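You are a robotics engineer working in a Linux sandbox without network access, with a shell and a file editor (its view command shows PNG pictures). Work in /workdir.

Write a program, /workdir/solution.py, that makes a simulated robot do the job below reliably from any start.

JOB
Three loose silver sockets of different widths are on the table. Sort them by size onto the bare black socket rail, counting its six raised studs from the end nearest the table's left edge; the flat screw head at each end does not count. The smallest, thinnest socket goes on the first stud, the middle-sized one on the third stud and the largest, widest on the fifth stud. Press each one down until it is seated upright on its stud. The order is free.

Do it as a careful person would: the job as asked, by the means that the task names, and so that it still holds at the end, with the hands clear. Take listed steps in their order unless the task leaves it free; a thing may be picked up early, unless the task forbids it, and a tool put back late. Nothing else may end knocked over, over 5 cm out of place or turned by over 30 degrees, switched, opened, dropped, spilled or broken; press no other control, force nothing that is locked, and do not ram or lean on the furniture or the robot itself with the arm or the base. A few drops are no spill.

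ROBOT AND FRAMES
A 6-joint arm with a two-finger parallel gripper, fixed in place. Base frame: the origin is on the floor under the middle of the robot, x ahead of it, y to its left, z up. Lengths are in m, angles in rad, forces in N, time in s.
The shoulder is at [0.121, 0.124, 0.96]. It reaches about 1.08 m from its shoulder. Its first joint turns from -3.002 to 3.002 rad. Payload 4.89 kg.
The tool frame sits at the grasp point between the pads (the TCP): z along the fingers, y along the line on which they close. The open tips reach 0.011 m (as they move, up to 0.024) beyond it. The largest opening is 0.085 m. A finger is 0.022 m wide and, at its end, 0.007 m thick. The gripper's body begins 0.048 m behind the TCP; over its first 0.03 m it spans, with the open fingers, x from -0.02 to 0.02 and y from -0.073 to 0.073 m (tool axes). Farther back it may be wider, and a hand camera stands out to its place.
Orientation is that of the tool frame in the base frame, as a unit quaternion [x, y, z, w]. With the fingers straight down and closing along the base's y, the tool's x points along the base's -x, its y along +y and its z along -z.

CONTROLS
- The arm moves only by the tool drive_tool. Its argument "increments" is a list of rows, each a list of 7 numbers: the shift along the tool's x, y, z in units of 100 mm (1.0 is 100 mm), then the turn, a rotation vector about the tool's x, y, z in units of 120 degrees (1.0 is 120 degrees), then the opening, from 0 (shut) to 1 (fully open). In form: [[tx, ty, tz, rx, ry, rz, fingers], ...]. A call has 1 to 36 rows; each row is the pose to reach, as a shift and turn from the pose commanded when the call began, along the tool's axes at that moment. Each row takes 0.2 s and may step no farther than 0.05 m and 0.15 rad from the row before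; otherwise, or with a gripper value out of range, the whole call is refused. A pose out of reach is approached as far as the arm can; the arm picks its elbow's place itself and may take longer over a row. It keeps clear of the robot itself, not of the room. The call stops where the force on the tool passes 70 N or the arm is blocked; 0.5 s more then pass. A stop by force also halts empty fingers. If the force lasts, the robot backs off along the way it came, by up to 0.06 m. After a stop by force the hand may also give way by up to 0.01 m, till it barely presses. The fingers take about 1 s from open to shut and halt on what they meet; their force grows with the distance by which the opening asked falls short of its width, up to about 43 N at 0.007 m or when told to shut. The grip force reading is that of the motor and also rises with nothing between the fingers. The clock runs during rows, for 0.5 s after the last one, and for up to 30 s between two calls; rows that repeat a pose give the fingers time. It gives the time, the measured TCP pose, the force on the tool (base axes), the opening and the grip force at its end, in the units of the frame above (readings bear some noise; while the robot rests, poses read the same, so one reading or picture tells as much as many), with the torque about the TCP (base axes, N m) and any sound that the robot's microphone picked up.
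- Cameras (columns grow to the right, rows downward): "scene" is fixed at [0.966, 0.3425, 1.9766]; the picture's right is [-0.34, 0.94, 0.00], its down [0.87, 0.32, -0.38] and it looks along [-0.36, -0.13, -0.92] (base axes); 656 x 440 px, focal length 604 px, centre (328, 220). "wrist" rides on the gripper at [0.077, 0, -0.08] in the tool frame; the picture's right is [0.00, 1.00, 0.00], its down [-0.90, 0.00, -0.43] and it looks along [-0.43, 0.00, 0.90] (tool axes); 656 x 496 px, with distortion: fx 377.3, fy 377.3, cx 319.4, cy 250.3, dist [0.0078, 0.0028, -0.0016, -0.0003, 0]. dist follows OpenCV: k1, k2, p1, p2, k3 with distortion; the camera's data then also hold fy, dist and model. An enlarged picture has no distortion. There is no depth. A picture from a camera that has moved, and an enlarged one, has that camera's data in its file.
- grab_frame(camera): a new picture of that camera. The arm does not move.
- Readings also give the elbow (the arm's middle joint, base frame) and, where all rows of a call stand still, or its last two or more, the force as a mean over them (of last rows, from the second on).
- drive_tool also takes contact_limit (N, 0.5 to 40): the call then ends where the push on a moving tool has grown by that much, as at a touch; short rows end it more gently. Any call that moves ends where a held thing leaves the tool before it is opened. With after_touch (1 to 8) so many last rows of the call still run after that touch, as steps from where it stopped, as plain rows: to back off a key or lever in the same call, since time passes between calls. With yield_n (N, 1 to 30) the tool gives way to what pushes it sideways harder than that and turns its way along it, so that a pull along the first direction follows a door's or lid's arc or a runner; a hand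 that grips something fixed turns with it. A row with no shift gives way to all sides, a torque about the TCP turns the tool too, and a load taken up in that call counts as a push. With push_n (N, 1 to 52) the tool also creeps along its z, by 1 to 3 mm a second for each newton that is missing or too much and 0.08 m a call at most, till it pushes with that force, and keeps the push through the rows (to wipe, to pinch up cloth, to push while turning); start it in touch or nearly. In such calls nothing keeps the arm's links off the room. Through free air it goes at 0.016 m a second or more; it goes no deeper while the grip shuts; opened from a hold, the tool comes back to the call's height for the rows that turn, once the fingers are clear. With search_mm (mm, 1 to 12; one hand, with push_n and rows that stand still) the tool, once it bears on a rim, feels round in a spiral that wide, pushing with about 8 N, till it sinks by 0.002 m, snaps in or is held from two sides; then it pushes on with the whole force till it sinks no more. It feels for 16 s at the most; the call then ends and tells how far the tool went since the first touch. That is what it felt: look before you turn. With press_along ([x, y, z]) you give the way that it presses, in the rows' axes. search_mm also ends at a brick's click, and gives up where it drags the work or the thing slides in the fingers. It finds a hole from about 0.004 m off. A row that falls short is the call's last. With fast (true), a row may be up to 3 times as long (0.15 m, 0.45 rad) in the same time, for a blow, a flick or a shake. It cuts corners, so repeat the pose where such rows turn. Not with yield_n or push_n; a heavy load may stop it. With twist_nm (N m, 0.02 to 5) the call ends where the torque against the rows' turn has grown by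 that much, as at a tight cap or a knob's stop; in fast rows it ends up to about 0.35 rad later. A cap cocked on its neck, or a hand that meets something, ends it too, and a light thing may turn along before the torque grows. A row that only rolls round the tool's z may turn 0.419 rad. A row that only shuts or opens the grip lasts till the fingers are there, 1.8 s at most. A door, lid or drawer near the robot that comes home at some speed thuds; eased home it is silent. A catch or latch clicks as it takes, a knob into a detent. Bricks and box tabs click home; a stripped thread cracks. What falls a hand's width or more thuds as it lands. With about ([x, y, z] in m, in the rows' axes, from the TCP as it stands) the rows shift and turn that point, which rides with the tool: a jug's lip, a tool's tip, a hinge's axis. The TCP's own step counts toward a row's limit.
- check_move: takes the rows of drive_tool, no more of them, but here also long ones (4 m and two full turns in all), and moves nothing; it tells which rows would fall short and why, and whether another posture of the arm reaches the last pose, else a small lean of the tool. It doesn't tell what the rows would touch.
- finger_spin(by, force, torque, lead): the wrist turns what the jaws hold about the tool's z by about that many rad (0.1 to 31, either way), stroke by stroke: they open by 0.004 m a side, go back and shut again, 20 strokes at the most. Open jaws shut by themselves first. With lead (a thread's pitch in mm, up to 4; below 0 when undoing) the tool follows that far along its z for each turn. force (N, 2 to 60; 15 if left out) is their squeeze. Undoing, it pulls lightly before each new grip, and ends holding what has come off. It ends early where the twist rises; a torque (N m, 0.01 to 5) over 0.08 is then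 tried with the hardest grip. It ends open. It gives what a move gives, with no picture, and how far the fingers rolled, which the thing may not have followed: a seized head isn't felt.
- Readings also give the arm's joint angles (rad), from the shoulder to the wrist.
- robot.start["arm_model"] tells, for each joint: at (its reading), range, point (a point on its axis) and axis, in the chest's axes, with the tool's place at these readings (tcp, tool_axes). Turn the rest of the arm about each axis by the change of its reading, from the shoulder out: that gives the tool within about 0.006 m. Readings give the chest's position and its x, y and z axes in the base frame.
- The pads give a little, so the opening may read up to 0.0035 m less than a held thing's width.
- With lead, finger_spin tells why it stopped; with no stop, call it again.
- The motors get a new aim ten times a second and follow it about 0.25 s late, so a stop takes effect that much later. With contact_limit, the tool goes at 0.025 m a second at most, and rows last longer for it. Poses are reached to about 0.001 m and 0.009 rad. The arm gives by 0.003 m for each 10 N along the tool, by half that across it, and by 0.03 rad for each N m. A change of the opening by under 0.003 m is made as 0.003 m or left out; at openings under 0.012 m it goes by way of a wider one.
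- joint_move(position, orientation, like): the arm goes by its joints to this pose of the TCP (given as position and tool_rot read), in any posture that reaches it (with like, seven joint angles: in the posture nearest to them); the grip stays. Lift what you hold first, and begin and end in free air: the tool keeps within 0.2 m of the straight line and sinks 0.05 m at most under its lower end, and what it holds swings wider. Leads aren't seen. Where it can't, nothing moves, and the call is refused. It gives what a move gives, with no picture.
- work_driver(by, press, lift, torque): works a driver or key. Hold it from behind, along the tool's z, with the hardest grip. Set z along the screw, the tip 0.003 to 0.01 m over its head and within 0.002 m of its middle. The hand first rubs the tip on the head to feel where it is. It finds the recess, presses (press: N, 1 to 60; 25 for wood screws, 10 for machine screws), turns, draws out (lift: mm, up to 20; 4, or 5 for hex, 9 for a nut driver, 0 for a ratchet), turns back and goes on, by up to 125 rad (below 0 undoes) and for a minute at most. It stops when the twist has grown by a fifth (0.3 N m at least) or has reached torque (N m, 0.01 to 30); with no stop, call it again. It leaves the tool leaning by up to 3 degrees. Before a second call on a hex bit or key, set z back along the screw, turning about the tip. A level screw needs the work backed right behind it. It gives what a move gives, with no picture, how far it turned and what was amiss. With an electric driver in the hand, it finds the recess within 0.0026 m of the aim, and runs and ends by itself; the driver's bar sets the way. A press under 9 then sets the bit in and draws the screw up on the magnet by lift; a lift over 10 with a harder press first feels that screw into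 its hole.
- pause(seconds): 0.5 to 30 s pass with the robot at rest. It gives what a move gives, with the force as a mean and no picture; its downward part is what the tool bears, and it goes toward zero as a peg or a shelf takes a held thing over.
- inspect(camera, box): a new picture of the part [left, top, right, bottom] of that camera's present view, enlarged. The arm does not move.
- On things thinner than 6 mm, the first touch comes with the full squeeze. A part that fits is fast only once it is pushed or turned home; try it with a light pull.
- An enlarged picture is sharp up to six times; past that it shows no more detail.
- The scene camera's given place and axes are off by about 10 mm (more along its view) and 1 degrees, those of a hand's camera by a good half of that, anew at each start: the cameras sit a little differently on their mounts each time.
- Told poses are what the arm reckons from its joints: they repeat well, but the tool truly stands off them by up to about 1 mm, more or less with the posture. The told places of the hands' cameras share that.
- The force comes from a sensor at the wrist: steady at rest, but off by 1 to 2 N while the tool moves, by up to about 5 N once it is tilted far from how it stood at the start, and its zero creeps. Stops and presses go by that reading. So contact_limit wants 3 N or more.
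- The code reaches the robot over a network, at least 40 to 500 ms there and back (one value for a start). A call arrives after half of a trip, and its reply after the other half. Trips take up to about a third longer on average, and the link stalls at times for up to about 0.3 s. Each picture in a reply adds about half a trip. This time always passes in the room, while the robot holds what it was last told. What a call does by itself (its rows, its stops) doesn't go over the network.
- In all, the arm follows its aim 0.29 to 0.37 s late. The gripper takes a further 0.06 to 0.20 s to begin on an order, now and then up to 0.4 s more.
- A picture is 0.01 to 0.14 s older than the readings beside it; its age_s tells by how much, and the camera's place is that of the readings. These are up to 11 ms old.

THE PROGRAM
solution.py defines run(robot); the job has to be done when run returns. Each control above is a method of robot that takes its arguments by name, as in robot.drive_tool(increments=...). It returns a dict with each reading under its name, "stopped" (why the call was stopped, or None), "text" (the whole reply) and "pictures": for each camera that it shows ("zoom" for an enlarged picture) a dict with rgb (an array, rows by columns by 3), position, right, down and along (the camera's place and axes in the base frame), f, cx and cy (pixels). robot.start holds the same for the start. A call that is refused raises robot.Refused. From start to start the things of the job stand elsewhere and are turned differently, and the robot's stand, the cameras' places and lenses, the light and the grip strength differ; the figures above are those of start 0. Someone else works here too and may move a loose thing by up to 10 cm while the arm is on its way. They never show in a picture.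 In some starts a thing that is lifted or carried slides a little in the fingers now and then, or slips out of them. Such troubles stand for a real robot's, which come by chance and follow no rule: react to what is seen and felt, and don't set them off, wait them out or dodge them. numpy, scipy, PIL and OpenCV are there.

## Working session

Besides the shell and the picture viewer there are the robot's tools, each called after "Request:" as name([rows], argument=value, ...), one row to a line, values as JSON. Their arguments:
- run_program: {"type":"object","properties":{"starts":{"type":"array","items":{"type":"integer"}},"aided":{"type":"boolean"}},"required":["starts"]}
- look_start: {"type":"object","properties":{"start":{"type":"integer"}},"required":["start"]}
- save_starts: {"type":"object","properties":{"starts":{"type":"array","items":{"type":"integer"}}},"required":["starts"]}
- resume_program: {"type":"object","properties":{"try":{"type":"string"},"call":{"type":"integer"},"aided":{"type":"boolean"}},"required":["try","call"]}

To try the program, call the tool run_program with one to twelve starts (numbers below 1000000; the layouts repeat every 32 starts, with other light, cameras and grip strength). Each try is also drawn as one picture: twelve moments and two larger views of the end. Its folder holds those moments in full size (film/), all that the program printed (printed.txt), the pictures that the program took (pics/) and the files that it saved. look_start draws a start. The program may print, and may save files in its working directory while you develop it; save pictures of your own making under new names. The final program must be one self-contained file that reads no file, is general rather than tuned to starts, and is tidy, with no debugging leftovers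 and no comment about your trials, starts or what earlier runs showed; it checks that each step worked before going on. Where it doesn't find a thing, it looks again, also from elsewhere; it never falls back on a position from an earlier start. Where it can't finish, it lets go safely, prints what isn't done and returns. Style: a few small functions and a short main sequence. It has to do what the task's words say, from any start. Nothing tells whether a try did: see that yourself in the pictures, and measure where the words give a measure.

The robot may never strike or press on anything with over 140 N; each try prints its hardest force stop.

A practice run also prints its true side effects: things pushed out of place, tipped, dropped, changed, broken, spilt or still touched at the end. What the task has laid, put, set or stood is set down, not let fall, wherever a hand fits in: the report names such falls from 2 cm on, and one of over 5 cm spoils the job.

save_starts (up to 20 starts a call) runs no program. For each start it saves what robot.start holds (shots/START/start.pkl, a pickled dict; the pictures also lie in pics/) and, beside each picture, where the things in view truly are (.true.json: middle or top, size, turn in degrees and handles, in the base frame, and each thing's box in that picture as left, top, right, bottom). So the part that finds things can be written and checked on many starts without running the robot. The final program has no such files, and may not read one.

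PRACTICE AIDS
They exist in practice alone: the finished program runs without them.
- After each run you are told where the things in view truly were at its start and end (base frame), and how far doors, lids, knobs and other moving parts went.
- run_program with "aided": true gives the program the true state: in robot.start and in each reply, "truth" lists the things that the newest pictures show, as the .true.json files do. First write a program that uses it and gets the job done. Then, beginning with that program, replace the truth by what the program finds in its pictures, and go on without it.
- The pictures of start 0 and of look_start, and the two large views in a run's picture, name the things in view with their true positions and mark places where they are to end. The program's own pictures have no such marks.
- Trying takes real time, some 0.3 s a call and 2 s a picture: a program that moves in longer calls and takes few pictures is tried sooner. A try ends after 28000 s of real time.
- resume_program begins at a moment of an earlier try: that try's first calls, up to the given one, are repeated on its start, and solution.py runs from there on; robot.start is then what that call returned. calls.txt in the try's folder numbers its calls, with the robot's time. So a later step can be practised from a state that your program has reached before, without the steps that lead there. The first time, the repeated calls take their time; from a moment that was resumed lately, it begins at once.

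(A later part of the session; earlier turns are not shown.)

View /workdir/ov0.png

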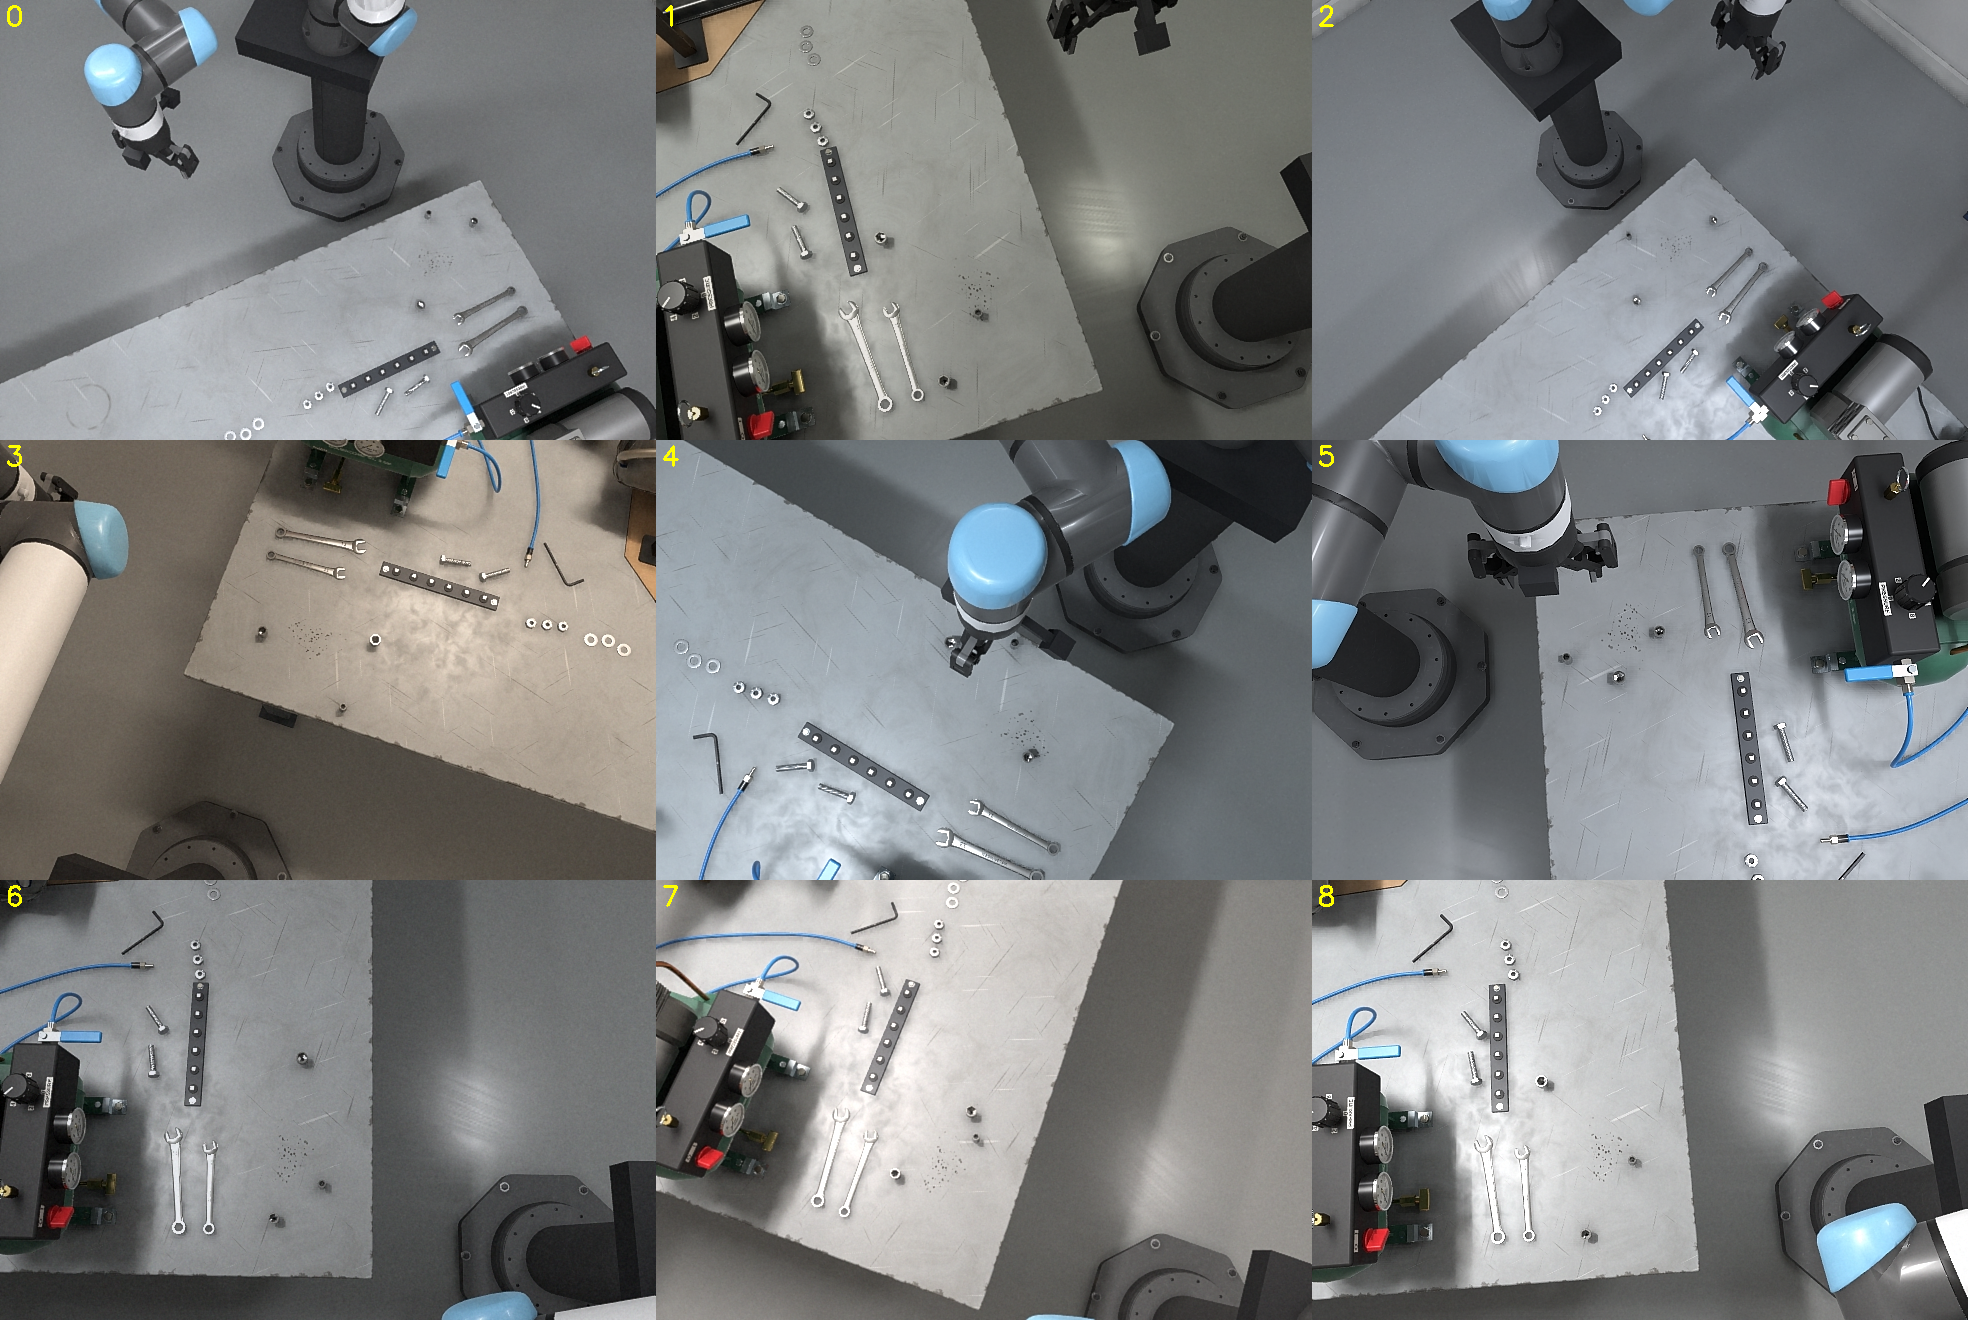

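View /workdir/ov1.png

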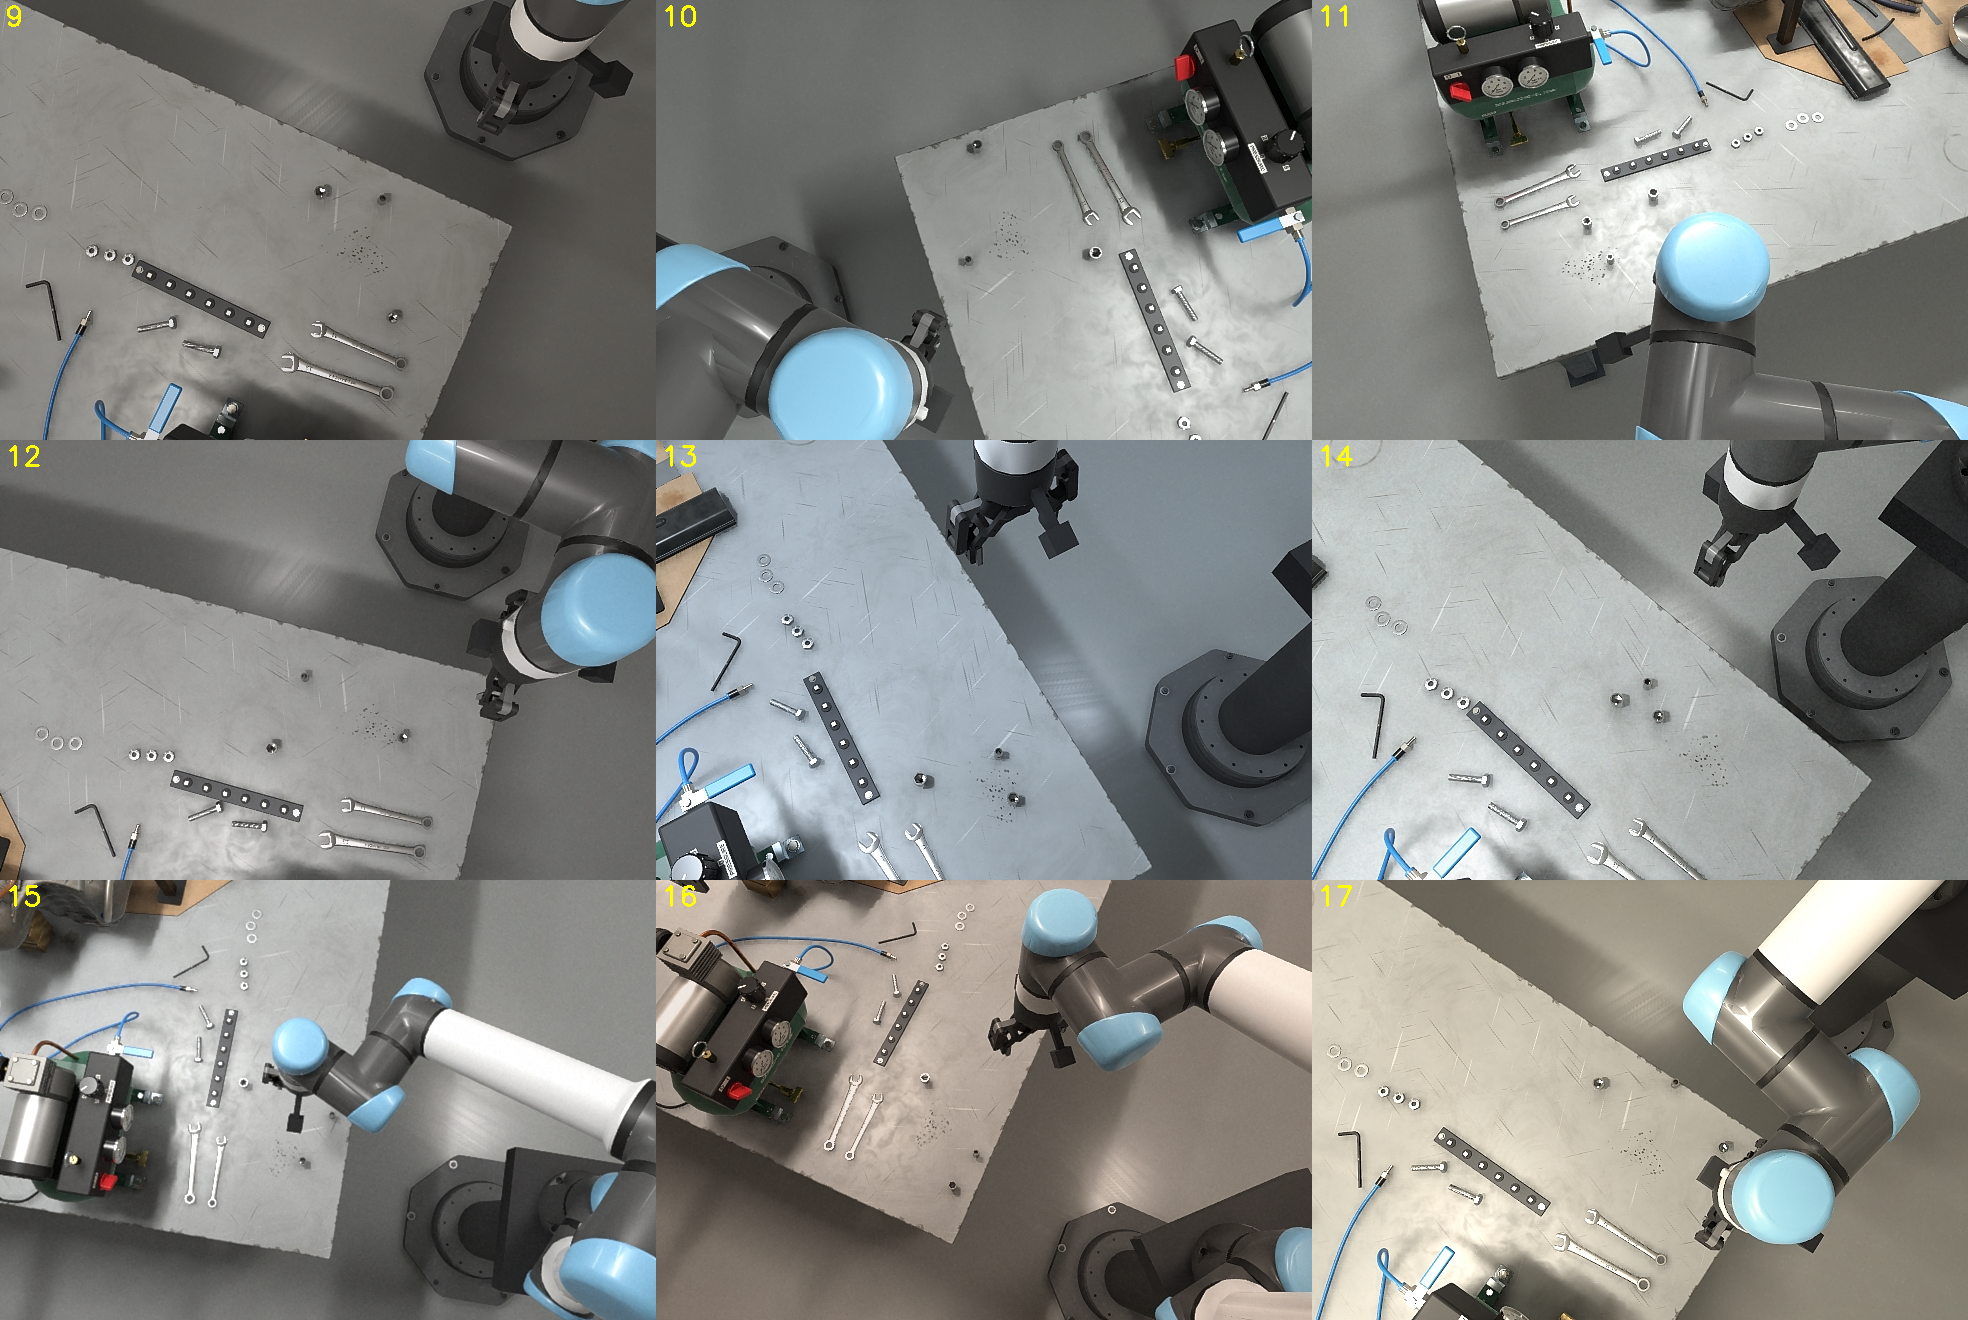

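View /workdir/ov2.png

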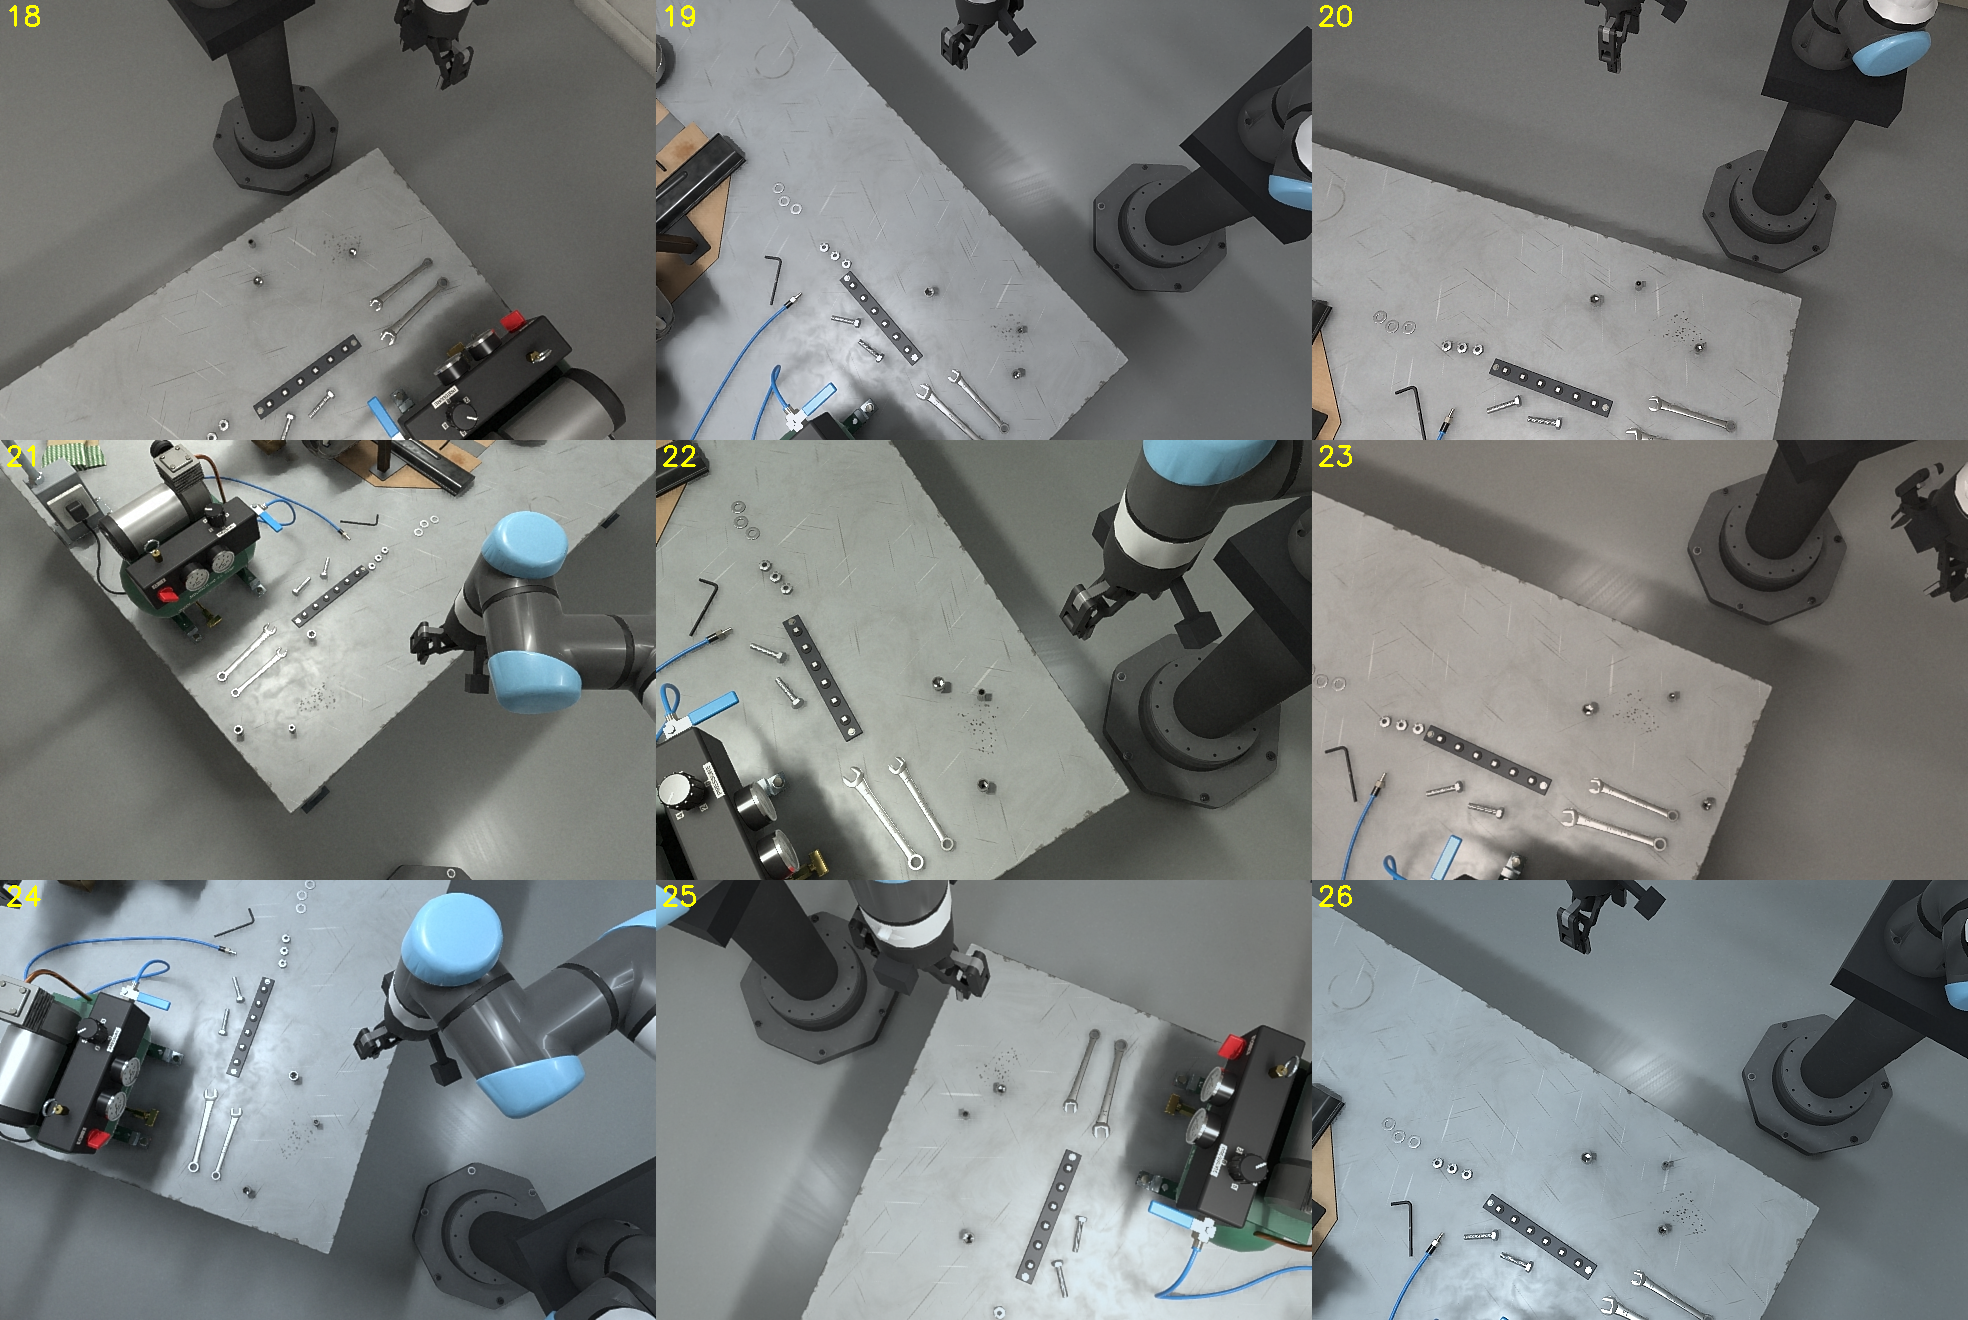

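```bash
cd /workdir; python3 -c "
import json
for i in (5,15,4):
  for x in json.load(open(f'shots/{i}/pics/000_scene.true.json'))['things']: print(x)
  print()
" | cut -c1-260 | head -50
```

```text
{'name': 'socket', 'centre': [0.161, 0.505, 0.732], 'size': [0.014, 0.014, 0.025], 'yaw': -2.0, 'tilt': 0, 'foot_top_z': [0.72, 0.745], 'box': [250, 213, 261, 225]}
{'name': 'socket stud', 'centre': [0.232, 0.762, 0.728], 'size': [0.016, 0.016, 0.003], 'yaw': 0.0, 'tilt': 0, 'foot_top_z': [0.726, 0.729], 'box': [425, 246, 436, 257]}
{'name': 'socket', 'centre': [0.133, 0.646, 0.732], 'size': [0.017, 0.017, 0.025], 'yaw': 76.0, 'tilt': 0, 'foot_top_z': [0.72, 0.745], 'box': [341, 186, 353, 199]}
{'name': 'socket stud', 'centre': [0.298, 0.762, 0.728], 'size': [0.016, 0.016, 0.003], 'yaw': 0.0, 'tilt': 0, 'foot_top_z': [0.726, 0.729], 'box': [430, 290, 442, 301]}
{'name': 'socket', 'centre': [0.198, 0.58, 0.732], 'size': [0.019, 0.019, 0.025], 'yaw': 81.0, 'tilt': 0, 'foot_top_z': [0.72, 0.745], 'box': [300, 231, 314, 245]}
{'name': 'socket stud', 'centre': [0.364, 0.762, 0.728], 'size': [0.016, 0.016, 0.003], 'yaw': 0.0, 'tilt': 0, 'foot_top_z': [0.726, 0.729], 'box': [436, 335, 447, 347]}
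{'name': 'spanner', 'centre': [0.07, 0.725, 0.723], 'size': [0.152, 0.025, 0.008], 'yaw': 3.0, 'tilt': 1, 'foot_top_z': [0.718, 0.728], 'handles': [[0.071, 0.724, 0.723]], 'box': [381, 105, 409, 199]}
{'name': 'spanner', 'centre': [0.08, 0.78, 0.724], 'size': [0.174, 0.03, 0.009], 'yaw': 8.0, 'tilt': 1, 'foot_top_z': [0.718, 0.729], 'handles': [[0.081, 0.779, 0.724]], 'box': [410, 102, 452, 209]}
{'name': 'air valve lever', 'centre': [0.253, 0.88, 0.927], 'handles': [[0.253, 0.868, 0.926]], 'moves': 'turns', 'axis': [0.0, 0.0, 1.0], 'pivot': [0.253, 0.923, 0.925], 'now': 0.0, 'shut_open': [0.0, 90.0], 'box': [532, 224, 606, 242]}
{'name': 'compressor switch', 'centre': [0.012, 0.883, 0.908], 'handles': [[0.012, 0.877, 0.908]], 'moves': 'turns', 'axis': [0.0, 1.0, 0.0], 'pivot': [0.012, 0.893, 0.908], 'now': 0.0, 'shut_open': [0.0, 90.0], 'box': [515, 39, 539, 66]}
{'name': 'pressure knob', 'centre': [0.17, 0.927, 0.962], 'handles': [[0.17, 0.927, 0.964]], 'moves': 'turns', 'axis': [0.0, 0.0, -1.0], 'pivot': [0.17, 0.927, 0.946], 'now': 135.0, 'shut_open': [0.0, 270.0], 'box': [582, 133, 625, 171]}
{'name': 'safety valve ring', 'centre': [0.04, 0.927, 0.979], 'handles': [[0.04, 0.927, 0.994]], 'moves': 'slides', 'axis': [0.0, 0.0, 1.0], 'now': -0.0, 'shut_open': [0.0, 0.008], 'box': [583, 27, 597, 52]}
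{'name': 'bolt', 'centre': [0.313, 0.815, 0.729], 'size': [0.058, 0.02, 0.017], 'yaw': 10.0, 'tilt': 0, 'foot_top_z': [0.72, 0.737], 'box': [461, 282, 482, 322]}
{'name': 'drain cock', 'centre': [0.07, 0.881, 0.741], 'handles': [[0.07, 0.879, 0.741]], 'moves': 'turns', 'axis': [0.0, -1.0, 0.0], 'pivot': [0.07, 0.892, 0.741], 'now': 0.0, 'shut_open': [0.0, 90.0], 'box': [489, 129, 504, 151]}

{'name': 'socket', 'centre': [0.176, 0.505, 0.732], 'size': [0.014, 0.014, 0.025], 'yaw': 133.0, 'tilt': 0, 'foot_top_z': [0.72, 0.745], 'box': [329, 232, 335, 239]}
{'name': 'socket stud', 'centre': [0.182, 0.762, 0.728], 'size': [0.016, 0.016, 0.003], 'yaw': 0.0, 'tilt': 0, 'foot_top_z': [0.726, 0.729], 'box': [211, 210, 219, 217]}
{'name': 'socket', 'centre': [0.069, 0.55, 0.732], 'size': [0.017, 0.017, 0.025], 'yaw': 22.0, 'tilt': 0, 'foot_top_z': [0.72, 0.745], 'box': [298, 277, 307, 286]}
{'name': 'socket stud', 'centre': [0.248, 0.762, 0.728], 'size': [0.016, 0.016, 0.003], 'yaw': 0.0, 'tilt': 0, 'foot_top_z': [0.726, 0.729], 'box': [217, 181, 225, 188]}
{'name': 'socket', 'centre': [0.213, 0.703, 0.732], 'size': [0.019, 0.019, 0.025], 'yaw': 28.0, 'tilt': 0, 'foot_top_z': [0.72, 0.745], 'box': [239, 198, 249, 208]}
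{'name': 'socket stud', 'centre': [0.314, 0.762, 0.728], 'size': [0.016, 0.016, 0.003], 'yaw': 0.0, 'tilt': 0, 'foot_top_z': [0.726, 0.729], 'box': [223, 152, 230, 159]}
{'name': 'spanner', 'centre': [0.02, 0.725, 0.723], 'size': [0.152, 0.025, 0.008], 'yaw': 3.0, 'tilt': 1, 'foot_top_z': [0.718, 0.728], 'handles': [[0.021, 0.724, 0.723]], 'box': [208, 256, 228, 327]}
{'name': 'air valve lever', 'centre': [0.203, 0.88, 0.927], 'handles': [[0.203, 0.868, 0.926]], 'moves': 'turns', 'axis': [0.0, 0.0, 1.0], 'pivot': [0.203, 0.923, 0.925], 'now': 0.0, 'shut_open': [0.0, 90.0], 'box': [107, 164, 154, 179]}
{'name': 'bolt', 'centre': [0.273, 0.815, 0.729], 'size': [0.058, 0.02, 0.017], 'yaw': 10.0, 'tilt': 0, 'foot_top_z': [0.72, 0.737], 'box': [194, 157, 203, 183]}
{'name': 'spanner', 'centre': [0.03, 0.78, 0.724], 'size': [0.174, 0.03, 0.009], 'yaw': 8.0, 'tilt': 1, 'foot_top_z': [0.718, 0.729], 'handles': [[0.031, 0.779, 0.724]], 'box': [185, 242, 202, 324]}
{'name': 'bolt', 'centre': [0.348, 0.815, 0.729], 'size': [0.058, 0.02, 0.017], 'yaw': 35.0, 'tilt': 0, 'foot_top_z': [0.72, 0.737], 'box': [199, 125, 215, 150]}
{'name': 'pressure knob', 'centre': [0.12, 0.927, 0.962], 'handles': [[0.12, 0.927, 0.964]], 'moves': 'turns', 'axis': [0.0, 0.0, -1.0], 'pivot': [0.12, 0.927, 0.946], 'now': 135.0, 'shut_open': [0.0, 270.0], 'box': [78, 195, 105, 219]}
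{'name': 'nut', 'centre': [0.433, 0.745, 0.724], 'size': [0.019, 0.016, 0.008], 'yaw': 0.0, 'tilt': 0, 'foot_top_z': [0.72, 0.728], 'box': [240, 102, 249, 111]}
{'name': 'compressor switch', 'centre': [-0.038, 0.883, 0.908], 'handles': [[-0.038, 0.877, 0.908]], 'moves': 'turns', 'axis': [0.0, 1.0, 0.0], 'pivot': [-0.038, 0.893, 0.908], 'now': 0.0, 'shut_open': [0.0, 90.0], 'box': [98, 293, 118, 310]}
{'name': 'nut', 'centre': [0.461, 0.751, 0.724], 'size': [0.019, 0.016, 0.008], 'yaw': 25.0, 'tilt': 0, 'foot_top_z': [0.72, 0.728], 'box': [240, 90, 249, 99]}
{'name': 'drain cock', 'centre': [0.02, 0.881, 0.741], 'handles': [[0.02, 0.879, 0.741]], 'moves': 'turns', 'axis': [0.0, -1.0, 0.0], 'pivot': [0.02, 0.892, 0.741], 'now': 0.0, 'shut_open': [0.0, 90.0], 'box': [137, 270, 148, 287]}

{'name': 'socket', 'centre': [0.159, 0.482, 0.732], 'size': [0.014, 0.014, 0.025], 'yaw': 113.0, 'tilt': 0, 'foot_top_z': [0.72, 0.745], 'box': [354, 199, 363, 210]}
{'name': 'socket stud', 'centre': [0.182, 0.762, 0.728], 'size': [0.016, 0.016, 0.003], 'yaw': 0.0, 'tilt': 0, 'foot_top_z': [0.726, 0.729], 'box': [247, 349, 258, 360]}
{'name': 'socket', 'centre': [0.055, 0.623, 0.732], 'size': [0.017, 0.017, 0.025], 'yaw': 106.0, 'tilt': 0, 'foot_top_z': [0.72, 0.745], 'box': [366, 311, 378, 323]}
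{'name': 'socket stud', 'centre': [0.248, 0.762, 0.728], 'size': [0.016, 0.016, 0.003], 'yaw': 0.0, 'tilt': 0, 'foot_top_z': [0.726, 0.729], 'box': [210, 326, 221, 337]}
{'name': 'socket', 'centre': [0.245, 0.532, 0.732], 'size': [0.019, 0.019, 0.025], 'yaw': -49.0, 'tilt': 0, 'foot_top_z': [0.72, 0.745], 'box': [288, 196, 301, 210]}
{'name': 'socket stud', 'centre': [0.314, 0.762, 0.728], 'size': [0.016, 0.016, 0.003], 'yaw': 0.0, 'tilt': 0, 'foot_top_z': [0.726, 0.729], 'box': [174, 304, 185, 315]}
{'name': 'spanner', 'centre': [0.02, 0.725, 0.723], 'size': [0.152, 0.025, 0.008], 'yaw': 3.0, 'tilt': 1, 'foot_top_z': [0.718, 0.728], 'handles': [[0.021, 0.724, 0.723]], 'box': [312, 359, 403, 415]}
{'name': 'air valve lever', 'centre': [0.203, 0.88, 0.927], 'handles': [[0.203, 0.868, 0.926]], 'moves': 'turns', 'axis': [0.0, 0.0, 1.0], 'pivot': [0.203, 0.923, 0.925], 'now': 0.0, 'shut_open': [0.0, 90.0], 'box': [161, 418, 185, 440]}
{'name': 'spanner', 'centre': [0.03, 0.78, 0.724], 'size': [0.174, 0.03, 0.009], 'yaw': 8.0, 'tilt': 1, 'foot_top_z': [0.718, 0.729], 'handles': [[0.031, 0.779, 0.724]], 'box': [280, 387, 388, 440]}
{'name': 'bolt', 'centre': [0.278, 0.815, 0.729], 'size': [0.058, 0.02, 0.017], 'yaw': 10.0, 'tilt': 0, 'foot_top_z': [0.72, 0.737], 'box': [162, 343, 200, 365]}
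{'name': 'bolt', 'centre': [0.353, 0.815, 0.729], 'size': [0.058, 0.02, 0.017], 'yaw': 35.0, 'tilt': 0, 'foot_top_z': [0.72, 0.737], 'box': [120, 319, 159, 332]}
{'name': 'nut', 'centre': [0.438, 0.745, 0.724], 'size': [0.019, 0.016, 0.008], 'yaw': 0.0, 'tilt': 0, 'foot_top_z': [0.72, 0.728], 'box': [112, 253, 124, 266]}
{'name': 'nut', 'centre': [0.466, 0.751, 0.724], 'size': [0.019, 0.016, 0.008], 'yaw': 25.0, 'tilt': 0, 'foot_top_z': [0.72, 0.728], 'box': [94, 247, 108, 259]}
{'name': 'nut', 'centre': [0.494, 0.757, 0.724], 'size': [0.019, 0.016, 0.008], 'yaw': 50.0, 'tilt': 0, 'foot_top_z': [0.72, 0.728], 'box': [77, 241, 90, 254]}
```

```bash
cd /workdir; cat > lib.py <<'E'
import numpy as np, cv2, pickle
from scipy.spatial.transform import Rotation as Rot
def down(yaw):
    c,s=np.cos(yaw),np.sin(yaw)
    return np.array([[-c,-s,0],[-s,c,0],[0,0,-1.]])
class Arm:
    def __init__(s,robot):
        s.r=robot; s.last=robot.start; s.sync(); s.grip=s.last['width']/0.085
    def sync(s):
        s.p=np.array(s.last['position']); s.R=Rot.from_quat(s.last['tool_rot']).as_matrix()
    def move(s,p=None,R=None,w=None,step=0.045,hold=0,**kw):
        p=s.p if p is None else np.array(p,float); R=s.R if R is None else R
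        if w is not None: s.grip=w/0.085
        d=s.R.T@(p-s.p); rv=Rot.from_matrix(s.R.T@R).as_rotvec()
        n=int(max(1,np.ceil(np.linalg.norm(d)/step),np.ceil(np.linalg.norm(rv)/0.14)))
        rows=[[*(d*k/n/0.1),*(rv*k/n/np.radians(120)),min(1,s.grip)] for k in range(1,n+1)]
        rows+=[rows[-1]]*hold
        s.last=s.r.drive_tool(increments=[[float(x) for x in r] for r in rows],**kw)
        if s.last['stopped']: s.sync()
        else: s.p,s.R=p,R
        return s.last
def proj(pic,P):
    d=np.asarray(P)-pic['position']; z=d@pic['along']
    return np.array([pic['cx']+pic['f']*(d@pic['right'])/z,pic['cy']+pic['f']*(d@pic['down'])/z]).T
def zoom(robot,pic,P,half=55):
    u,v=proj(pic,P)
    return robot.inspect(camera='wrist',box=[int(u-half),int(v-half*0.756),int(u+half),int(v+half*0.756)])
E
cat lib.py > solution.py; cat >> solution.py <<'E'
def run(robot):
    T=robot.start['truth']
    print(T if not isinstance(T,dict) else T.keys())
    th=T['things'] if isinstance(T,dict) else T
    socks=[t for t in th if t['name']=='socket']; studs=[t for t in th if t['name']=='socket stud']
    a=Arm(robot)
    u=np.array(studs[2]['centre'])-studs[0]['centre']; yaw=np.arctan2(u[1],u[0])+np.pi/2
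    R=down(yaw)
    r=a.move([*studs[1]['centre'][:2],0.98]-0.15*np.array([np.cos(yaw),np.sin(yaw),0]),R)
    print(r['text']); print(r.keys(), r['pictures'].keys())
    for t in socks+studs[:2]:
        c=np.array(t['centre'])
        a.move([c[0],c[1],0.85],R)
        r=a.move([c[0],c[1],0.785],R)
        pic=robot.grab_frame(camera='wrist')['pictures']['wrist']
        z=zoom(robot,pic,c); print(z['text'], {k:v for k,v in z['pictures']['zoom'].items() if k!='rgb'},z['pictures']['zoom']['rgb'].shape)
        if t['name']=='socket':
            q=c+0.077*np.array([np.cos(yaw),np.sin(yaw),0])
            r=a.move([q[0],q[1],0.785],R)
            pic=robot.grab_frame(camera='wrist')['pictures']['wrist']
            z=zoom(robot,pic,c)
        a.move([c[0],c[1],0.85],R)
E
```

```text
(no output)
```

Request:
run_program(starts=[4], aided=true)

```text
start 4: the program ran to its end; ended at 38 s after 35 calls; force stops 0; side effects: none; picture: runs/004_start4/film.png
truly, at the start (base frame, m): socket middle [0.159, 0.482, 0.732], turned 113.0 degrees; socket stud middle [0.182, 0.762, 0.728], turned 0.0 degrees; socket middle [0.055, 0.623, 0.732], turned 106.0 degrees; socket stud middle [0.248, 0.762, 0.728], turned 0.0 degrees; socket middle [0.245, 0.532, 0.732], turned -49.0 degrees; socket stud middle [0.314, 0.762, 0.728], turned 0.0 degrees; spanner middle [0.02, 0.725, 0.723], turned 3.0 degrees; air valve lever middle [0.203, 0.88, 0.927], turned to 0.0 degrees (shut 0.0, open 90.0); spanner middle [0.03, 0.78, 0.724], turned 8.0 degrees; bolt middle [0.278, 0.815, 0.729], turned 10.0 degrees; bolt middle [0.353, 0.815, 0.729], turned 35.0 degrees; nut middle [0.438, 0.745, 0.724], turned 0.0 degrees; nut middle [0.466, 0.751, 0.724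], turned 25.0 degrees; nut middle [0.494, 0.757, 0.724], turned 50.0 degrees
truly, at the end (base frame, m): socket middle [0.159, 0.482, 0.732], turned 113.0 degrees; socket stud middle [0.182, 0.762, 0.728], turned 0.0 degrees; socket middle [0.055, 0.623, 0.732], turned 106.0 degrees; socket stud middle [0.248, 0.762, 0.728], turned 0.0 degrees; socket middle [0.245, 0.532, 0.732], turned -49.0 degrees; socket stud middle [0.314, 0.762, 0.728], turned 0.0 degrees; bolt middle [0.278, 0.815, 0.729], turned 10.0 degrees; air valve lever middle [0.203, 0.88, 0.927], turned to 0.0 degrees (shut 0.0, open 90.0); bolt middle [0.353, 0.815, 0.729], turned 35.0 degrees; air line plug middle [0.405, 0.866, 0.726], turned 0.0 degrees; nut middle [0.438, 0.745, 0.724], turned 0.0 degrees; spanner middle [0.03, 0.78, 0.724], turned 8.0 degrees; nut middle [0.466, 0.751, 0.724], turned 25.0 degrees; spanner middle [0.02, 0.725, 0.723], turned 3.0 degrees; hex key middle [0.47, 0.88, 0.722], turned -50.0 degrees; nut middle [0.494, 0.757, 0.724], turned 50.0 degrees
truly, parts that move: air valve lever turns from 0 (shut) to 90 (open) degrees: 0 at the start, 0 to 0 on the way, 0 at the end
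oot_top_z': [0.72, 0.728]}, {'name': 'nut', 'centre': [0.466, 0.751, 0.724], 'size': [0.019, 0.016, 0.008], 'yaw': 25.0, 'tilt': 0, 'foot_top_z': [0.72, 0.728]}, {'name': 'nut', 'centre': [0.494, 0.757, 0.724], 'size': [0.019, 0.016, 0.008], 'yaw': 50.0, 'tilt': 0, 'foot_top_z': [0.72, 0.728]}]
time_s: 3.2
position: [0.2476, 0.6124, 0.9801]
tool_rot: [-0.706, 0.708, -0.001, -0.001]
wrist_force: [0.0, -0.6, 0.8]
moment: [0.08, -0.03, -0.01]
width: 0.0853
finger_force: 0.0
joint angles: [1.063, 0.38, 0.0, 1.532, 1.911, 1.573, -0.504]
elbow: [0.131, 0.1421, 1.3549]
joints allow a turn about the tool's z of: [3.491, -2.443]
chest position: [-0.0002, 0.0, 0.9598]
chest axes: [[1.0, 0.0, 0.0], [0.0, 1.0, 0.0], [0.0, 0.0, 1.0]]
dict_keys(['stopped', 'text', 'time_s', 'position', 'tool_rot', 'wrist_force', 'moment', 'width', 'finger_force', 'joint angles', 'elbow', "joints allow a turn about the tool's z of", 'chest position', 'chest axes', 'truth', 'pictures']) dict_keys([])
5.96 times; it has an f, cx and cy of its own {'position': array([0.1589, 0.4047, 0.8647]), 'right': array([-1.    , -0.003 , -0.0011]), 'down': array([-0.0032,  0.9037,  0.4282]), 'along': array([-3.000e-04,  4.282e-01, -9.037e-01]), 'f': 2249.1, 'cx': 330.3, 'cy': 61.5, 'age_s': 0.039} (502, 656, 3)
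5.96 times; it has an f, cx and cy of its own {'position': array([0.0546, 0.5456, 0.865 ]), 'right': array([-1.0e+00, -3.1e-03, -7.0e-04]), 'down': array([-0.0031,  0.9036,  0.4283]), 'along': array([-6.000e-04,  4.283e-01, -9.036e-01]), 'f': 2249.1, 'cx': 336.3, 'cy': 64.5, 'age_s': 0.02} (502, 656, 3)
5.96 times; it has an f, cx and cy of its own {'position': array([0.2445, 0.4538, 0.8648]), 'right': array([-1.    , -0.0031, -0.001 ]), 'down': array([-0.0032,  0.9035,  0.4286]), 'along': array([-4.000e-04,  4.286e-01, -9.035e-01]), 'f': 2249.1, 'cx': 342.1, 'cy': 52.7, 'age_s': 0.028} (502, 656, 3)
5.96 times; it has an f, cx and cy of its own {'position': array([0.1811, 0.6841, 0.8645]), 'right': array([-1.    , -0.0033, -0.0012]), 'down': array([-0.0035,  0.9036,  0.4283]), 'along': array([-4.000e-04,  4.284e-01, -9.036e-01]), 'f': 2249.1, 'cx': 342.1, 'cy': 82.5, 'age_s': 0.026} (502, 656, 3)
5.96 times; it has an f, cx and cy of its own {'position': array([0.2476, 0.6842, 0.8645]), 'right': array([-1.    , -0.003 , -0.0012]), 'down': array([-0.0033,  0.9036,  0.4284]), 'along': array([-2.000e-04,  4.284e-01, -9.036e-01]), 'f': 2249.1, 'cx': 336.3, 'cy': 82.5, 'age_s': 0.035} (502, 656, 3)
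```

```bash
cd /workdir; ls runs/004_start4 runs/004_start4/pics; cat runs/004_start4/calls.txt | cut -c1-150 | head -20; python3 -c "
import cv2,glob,numpy as np
f=sorted(glob.glob('runs/004_start4/pics/*zoom*.png'));print(f)
g=[cv2.resize(cv2.imread(x),(656,502)) for x in f]
while len(g)<9:g.append(g[0]*0)
cv2.imwrite('m.png',np.vstack([np.hstack(g[r*3:r*3+3]) for r in range(3)]))"
```

```text
runs/004_start4:
calls.txt
film
film.png
pics
printed.txt
solution.py

runs/004_start4/pics:
000_scene.json
000_scene.png
000_wrist.json
000_wrist.png
005_wrist.json
005_wrist.png
006_zoom.json
006_zoom.png
008_wrist.json
008_wrist.png
009_zoom.json
009_zoom.png
014_wrist.json
014_wrist.png
015_zoom.json
015_zoom.png
018_wrist.json
018_wrist.png
019_zoom.json
019_zoom.png
024_wrist.json
024_wrist.png
025_zoom.json
025_zoom.png
027_wrist.json
027_wrist.png
028_zoom.json
028_zoom.png
033_wrist.json
033_wrist.png
034_zoom.json
034_zoom.png
039_wrist.json
039_wrist.png
040_zoom.json
040_zoom.png
1 3.2 s drive_tool
2 5.1 s drive_tool
3 6.5 s drive_tool
4 6.8 s grab_frame
5 7.2 s inspect
6 8.6 s drive_tool
7 8.9 s grab_frame
8 9.4 s inspect
9 11.0 s drive_tool
10 12.9 s drive_tool
11 14.2 s drive_tool
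12 14.5 s grab_frame
13 14.9 s inspect
14 16.3 s drive_tool
15 16.6 s grab_frame
16 17.0 s inspect
17 18.7 s drive_tool
18 20.7 s drive_tool
19 22.1 s drive_tool
20 22.4 s grab_frame
['runs/004_start4/pics/006_zoom.png', 'runs/004_start4/pics/009_zoom.png', 'runs/004_start4/pics/015_zoom.png', 'runs/004_start4/pics/019_zoom.png', 'runs/004_start4/pics/025_zoom.png', 'runs/004_start4/pics/028_zoom.png', 'runs/004_start4/pics/034_zoom.png', 'runs/004_start4/pics/040_zoom.png']
```

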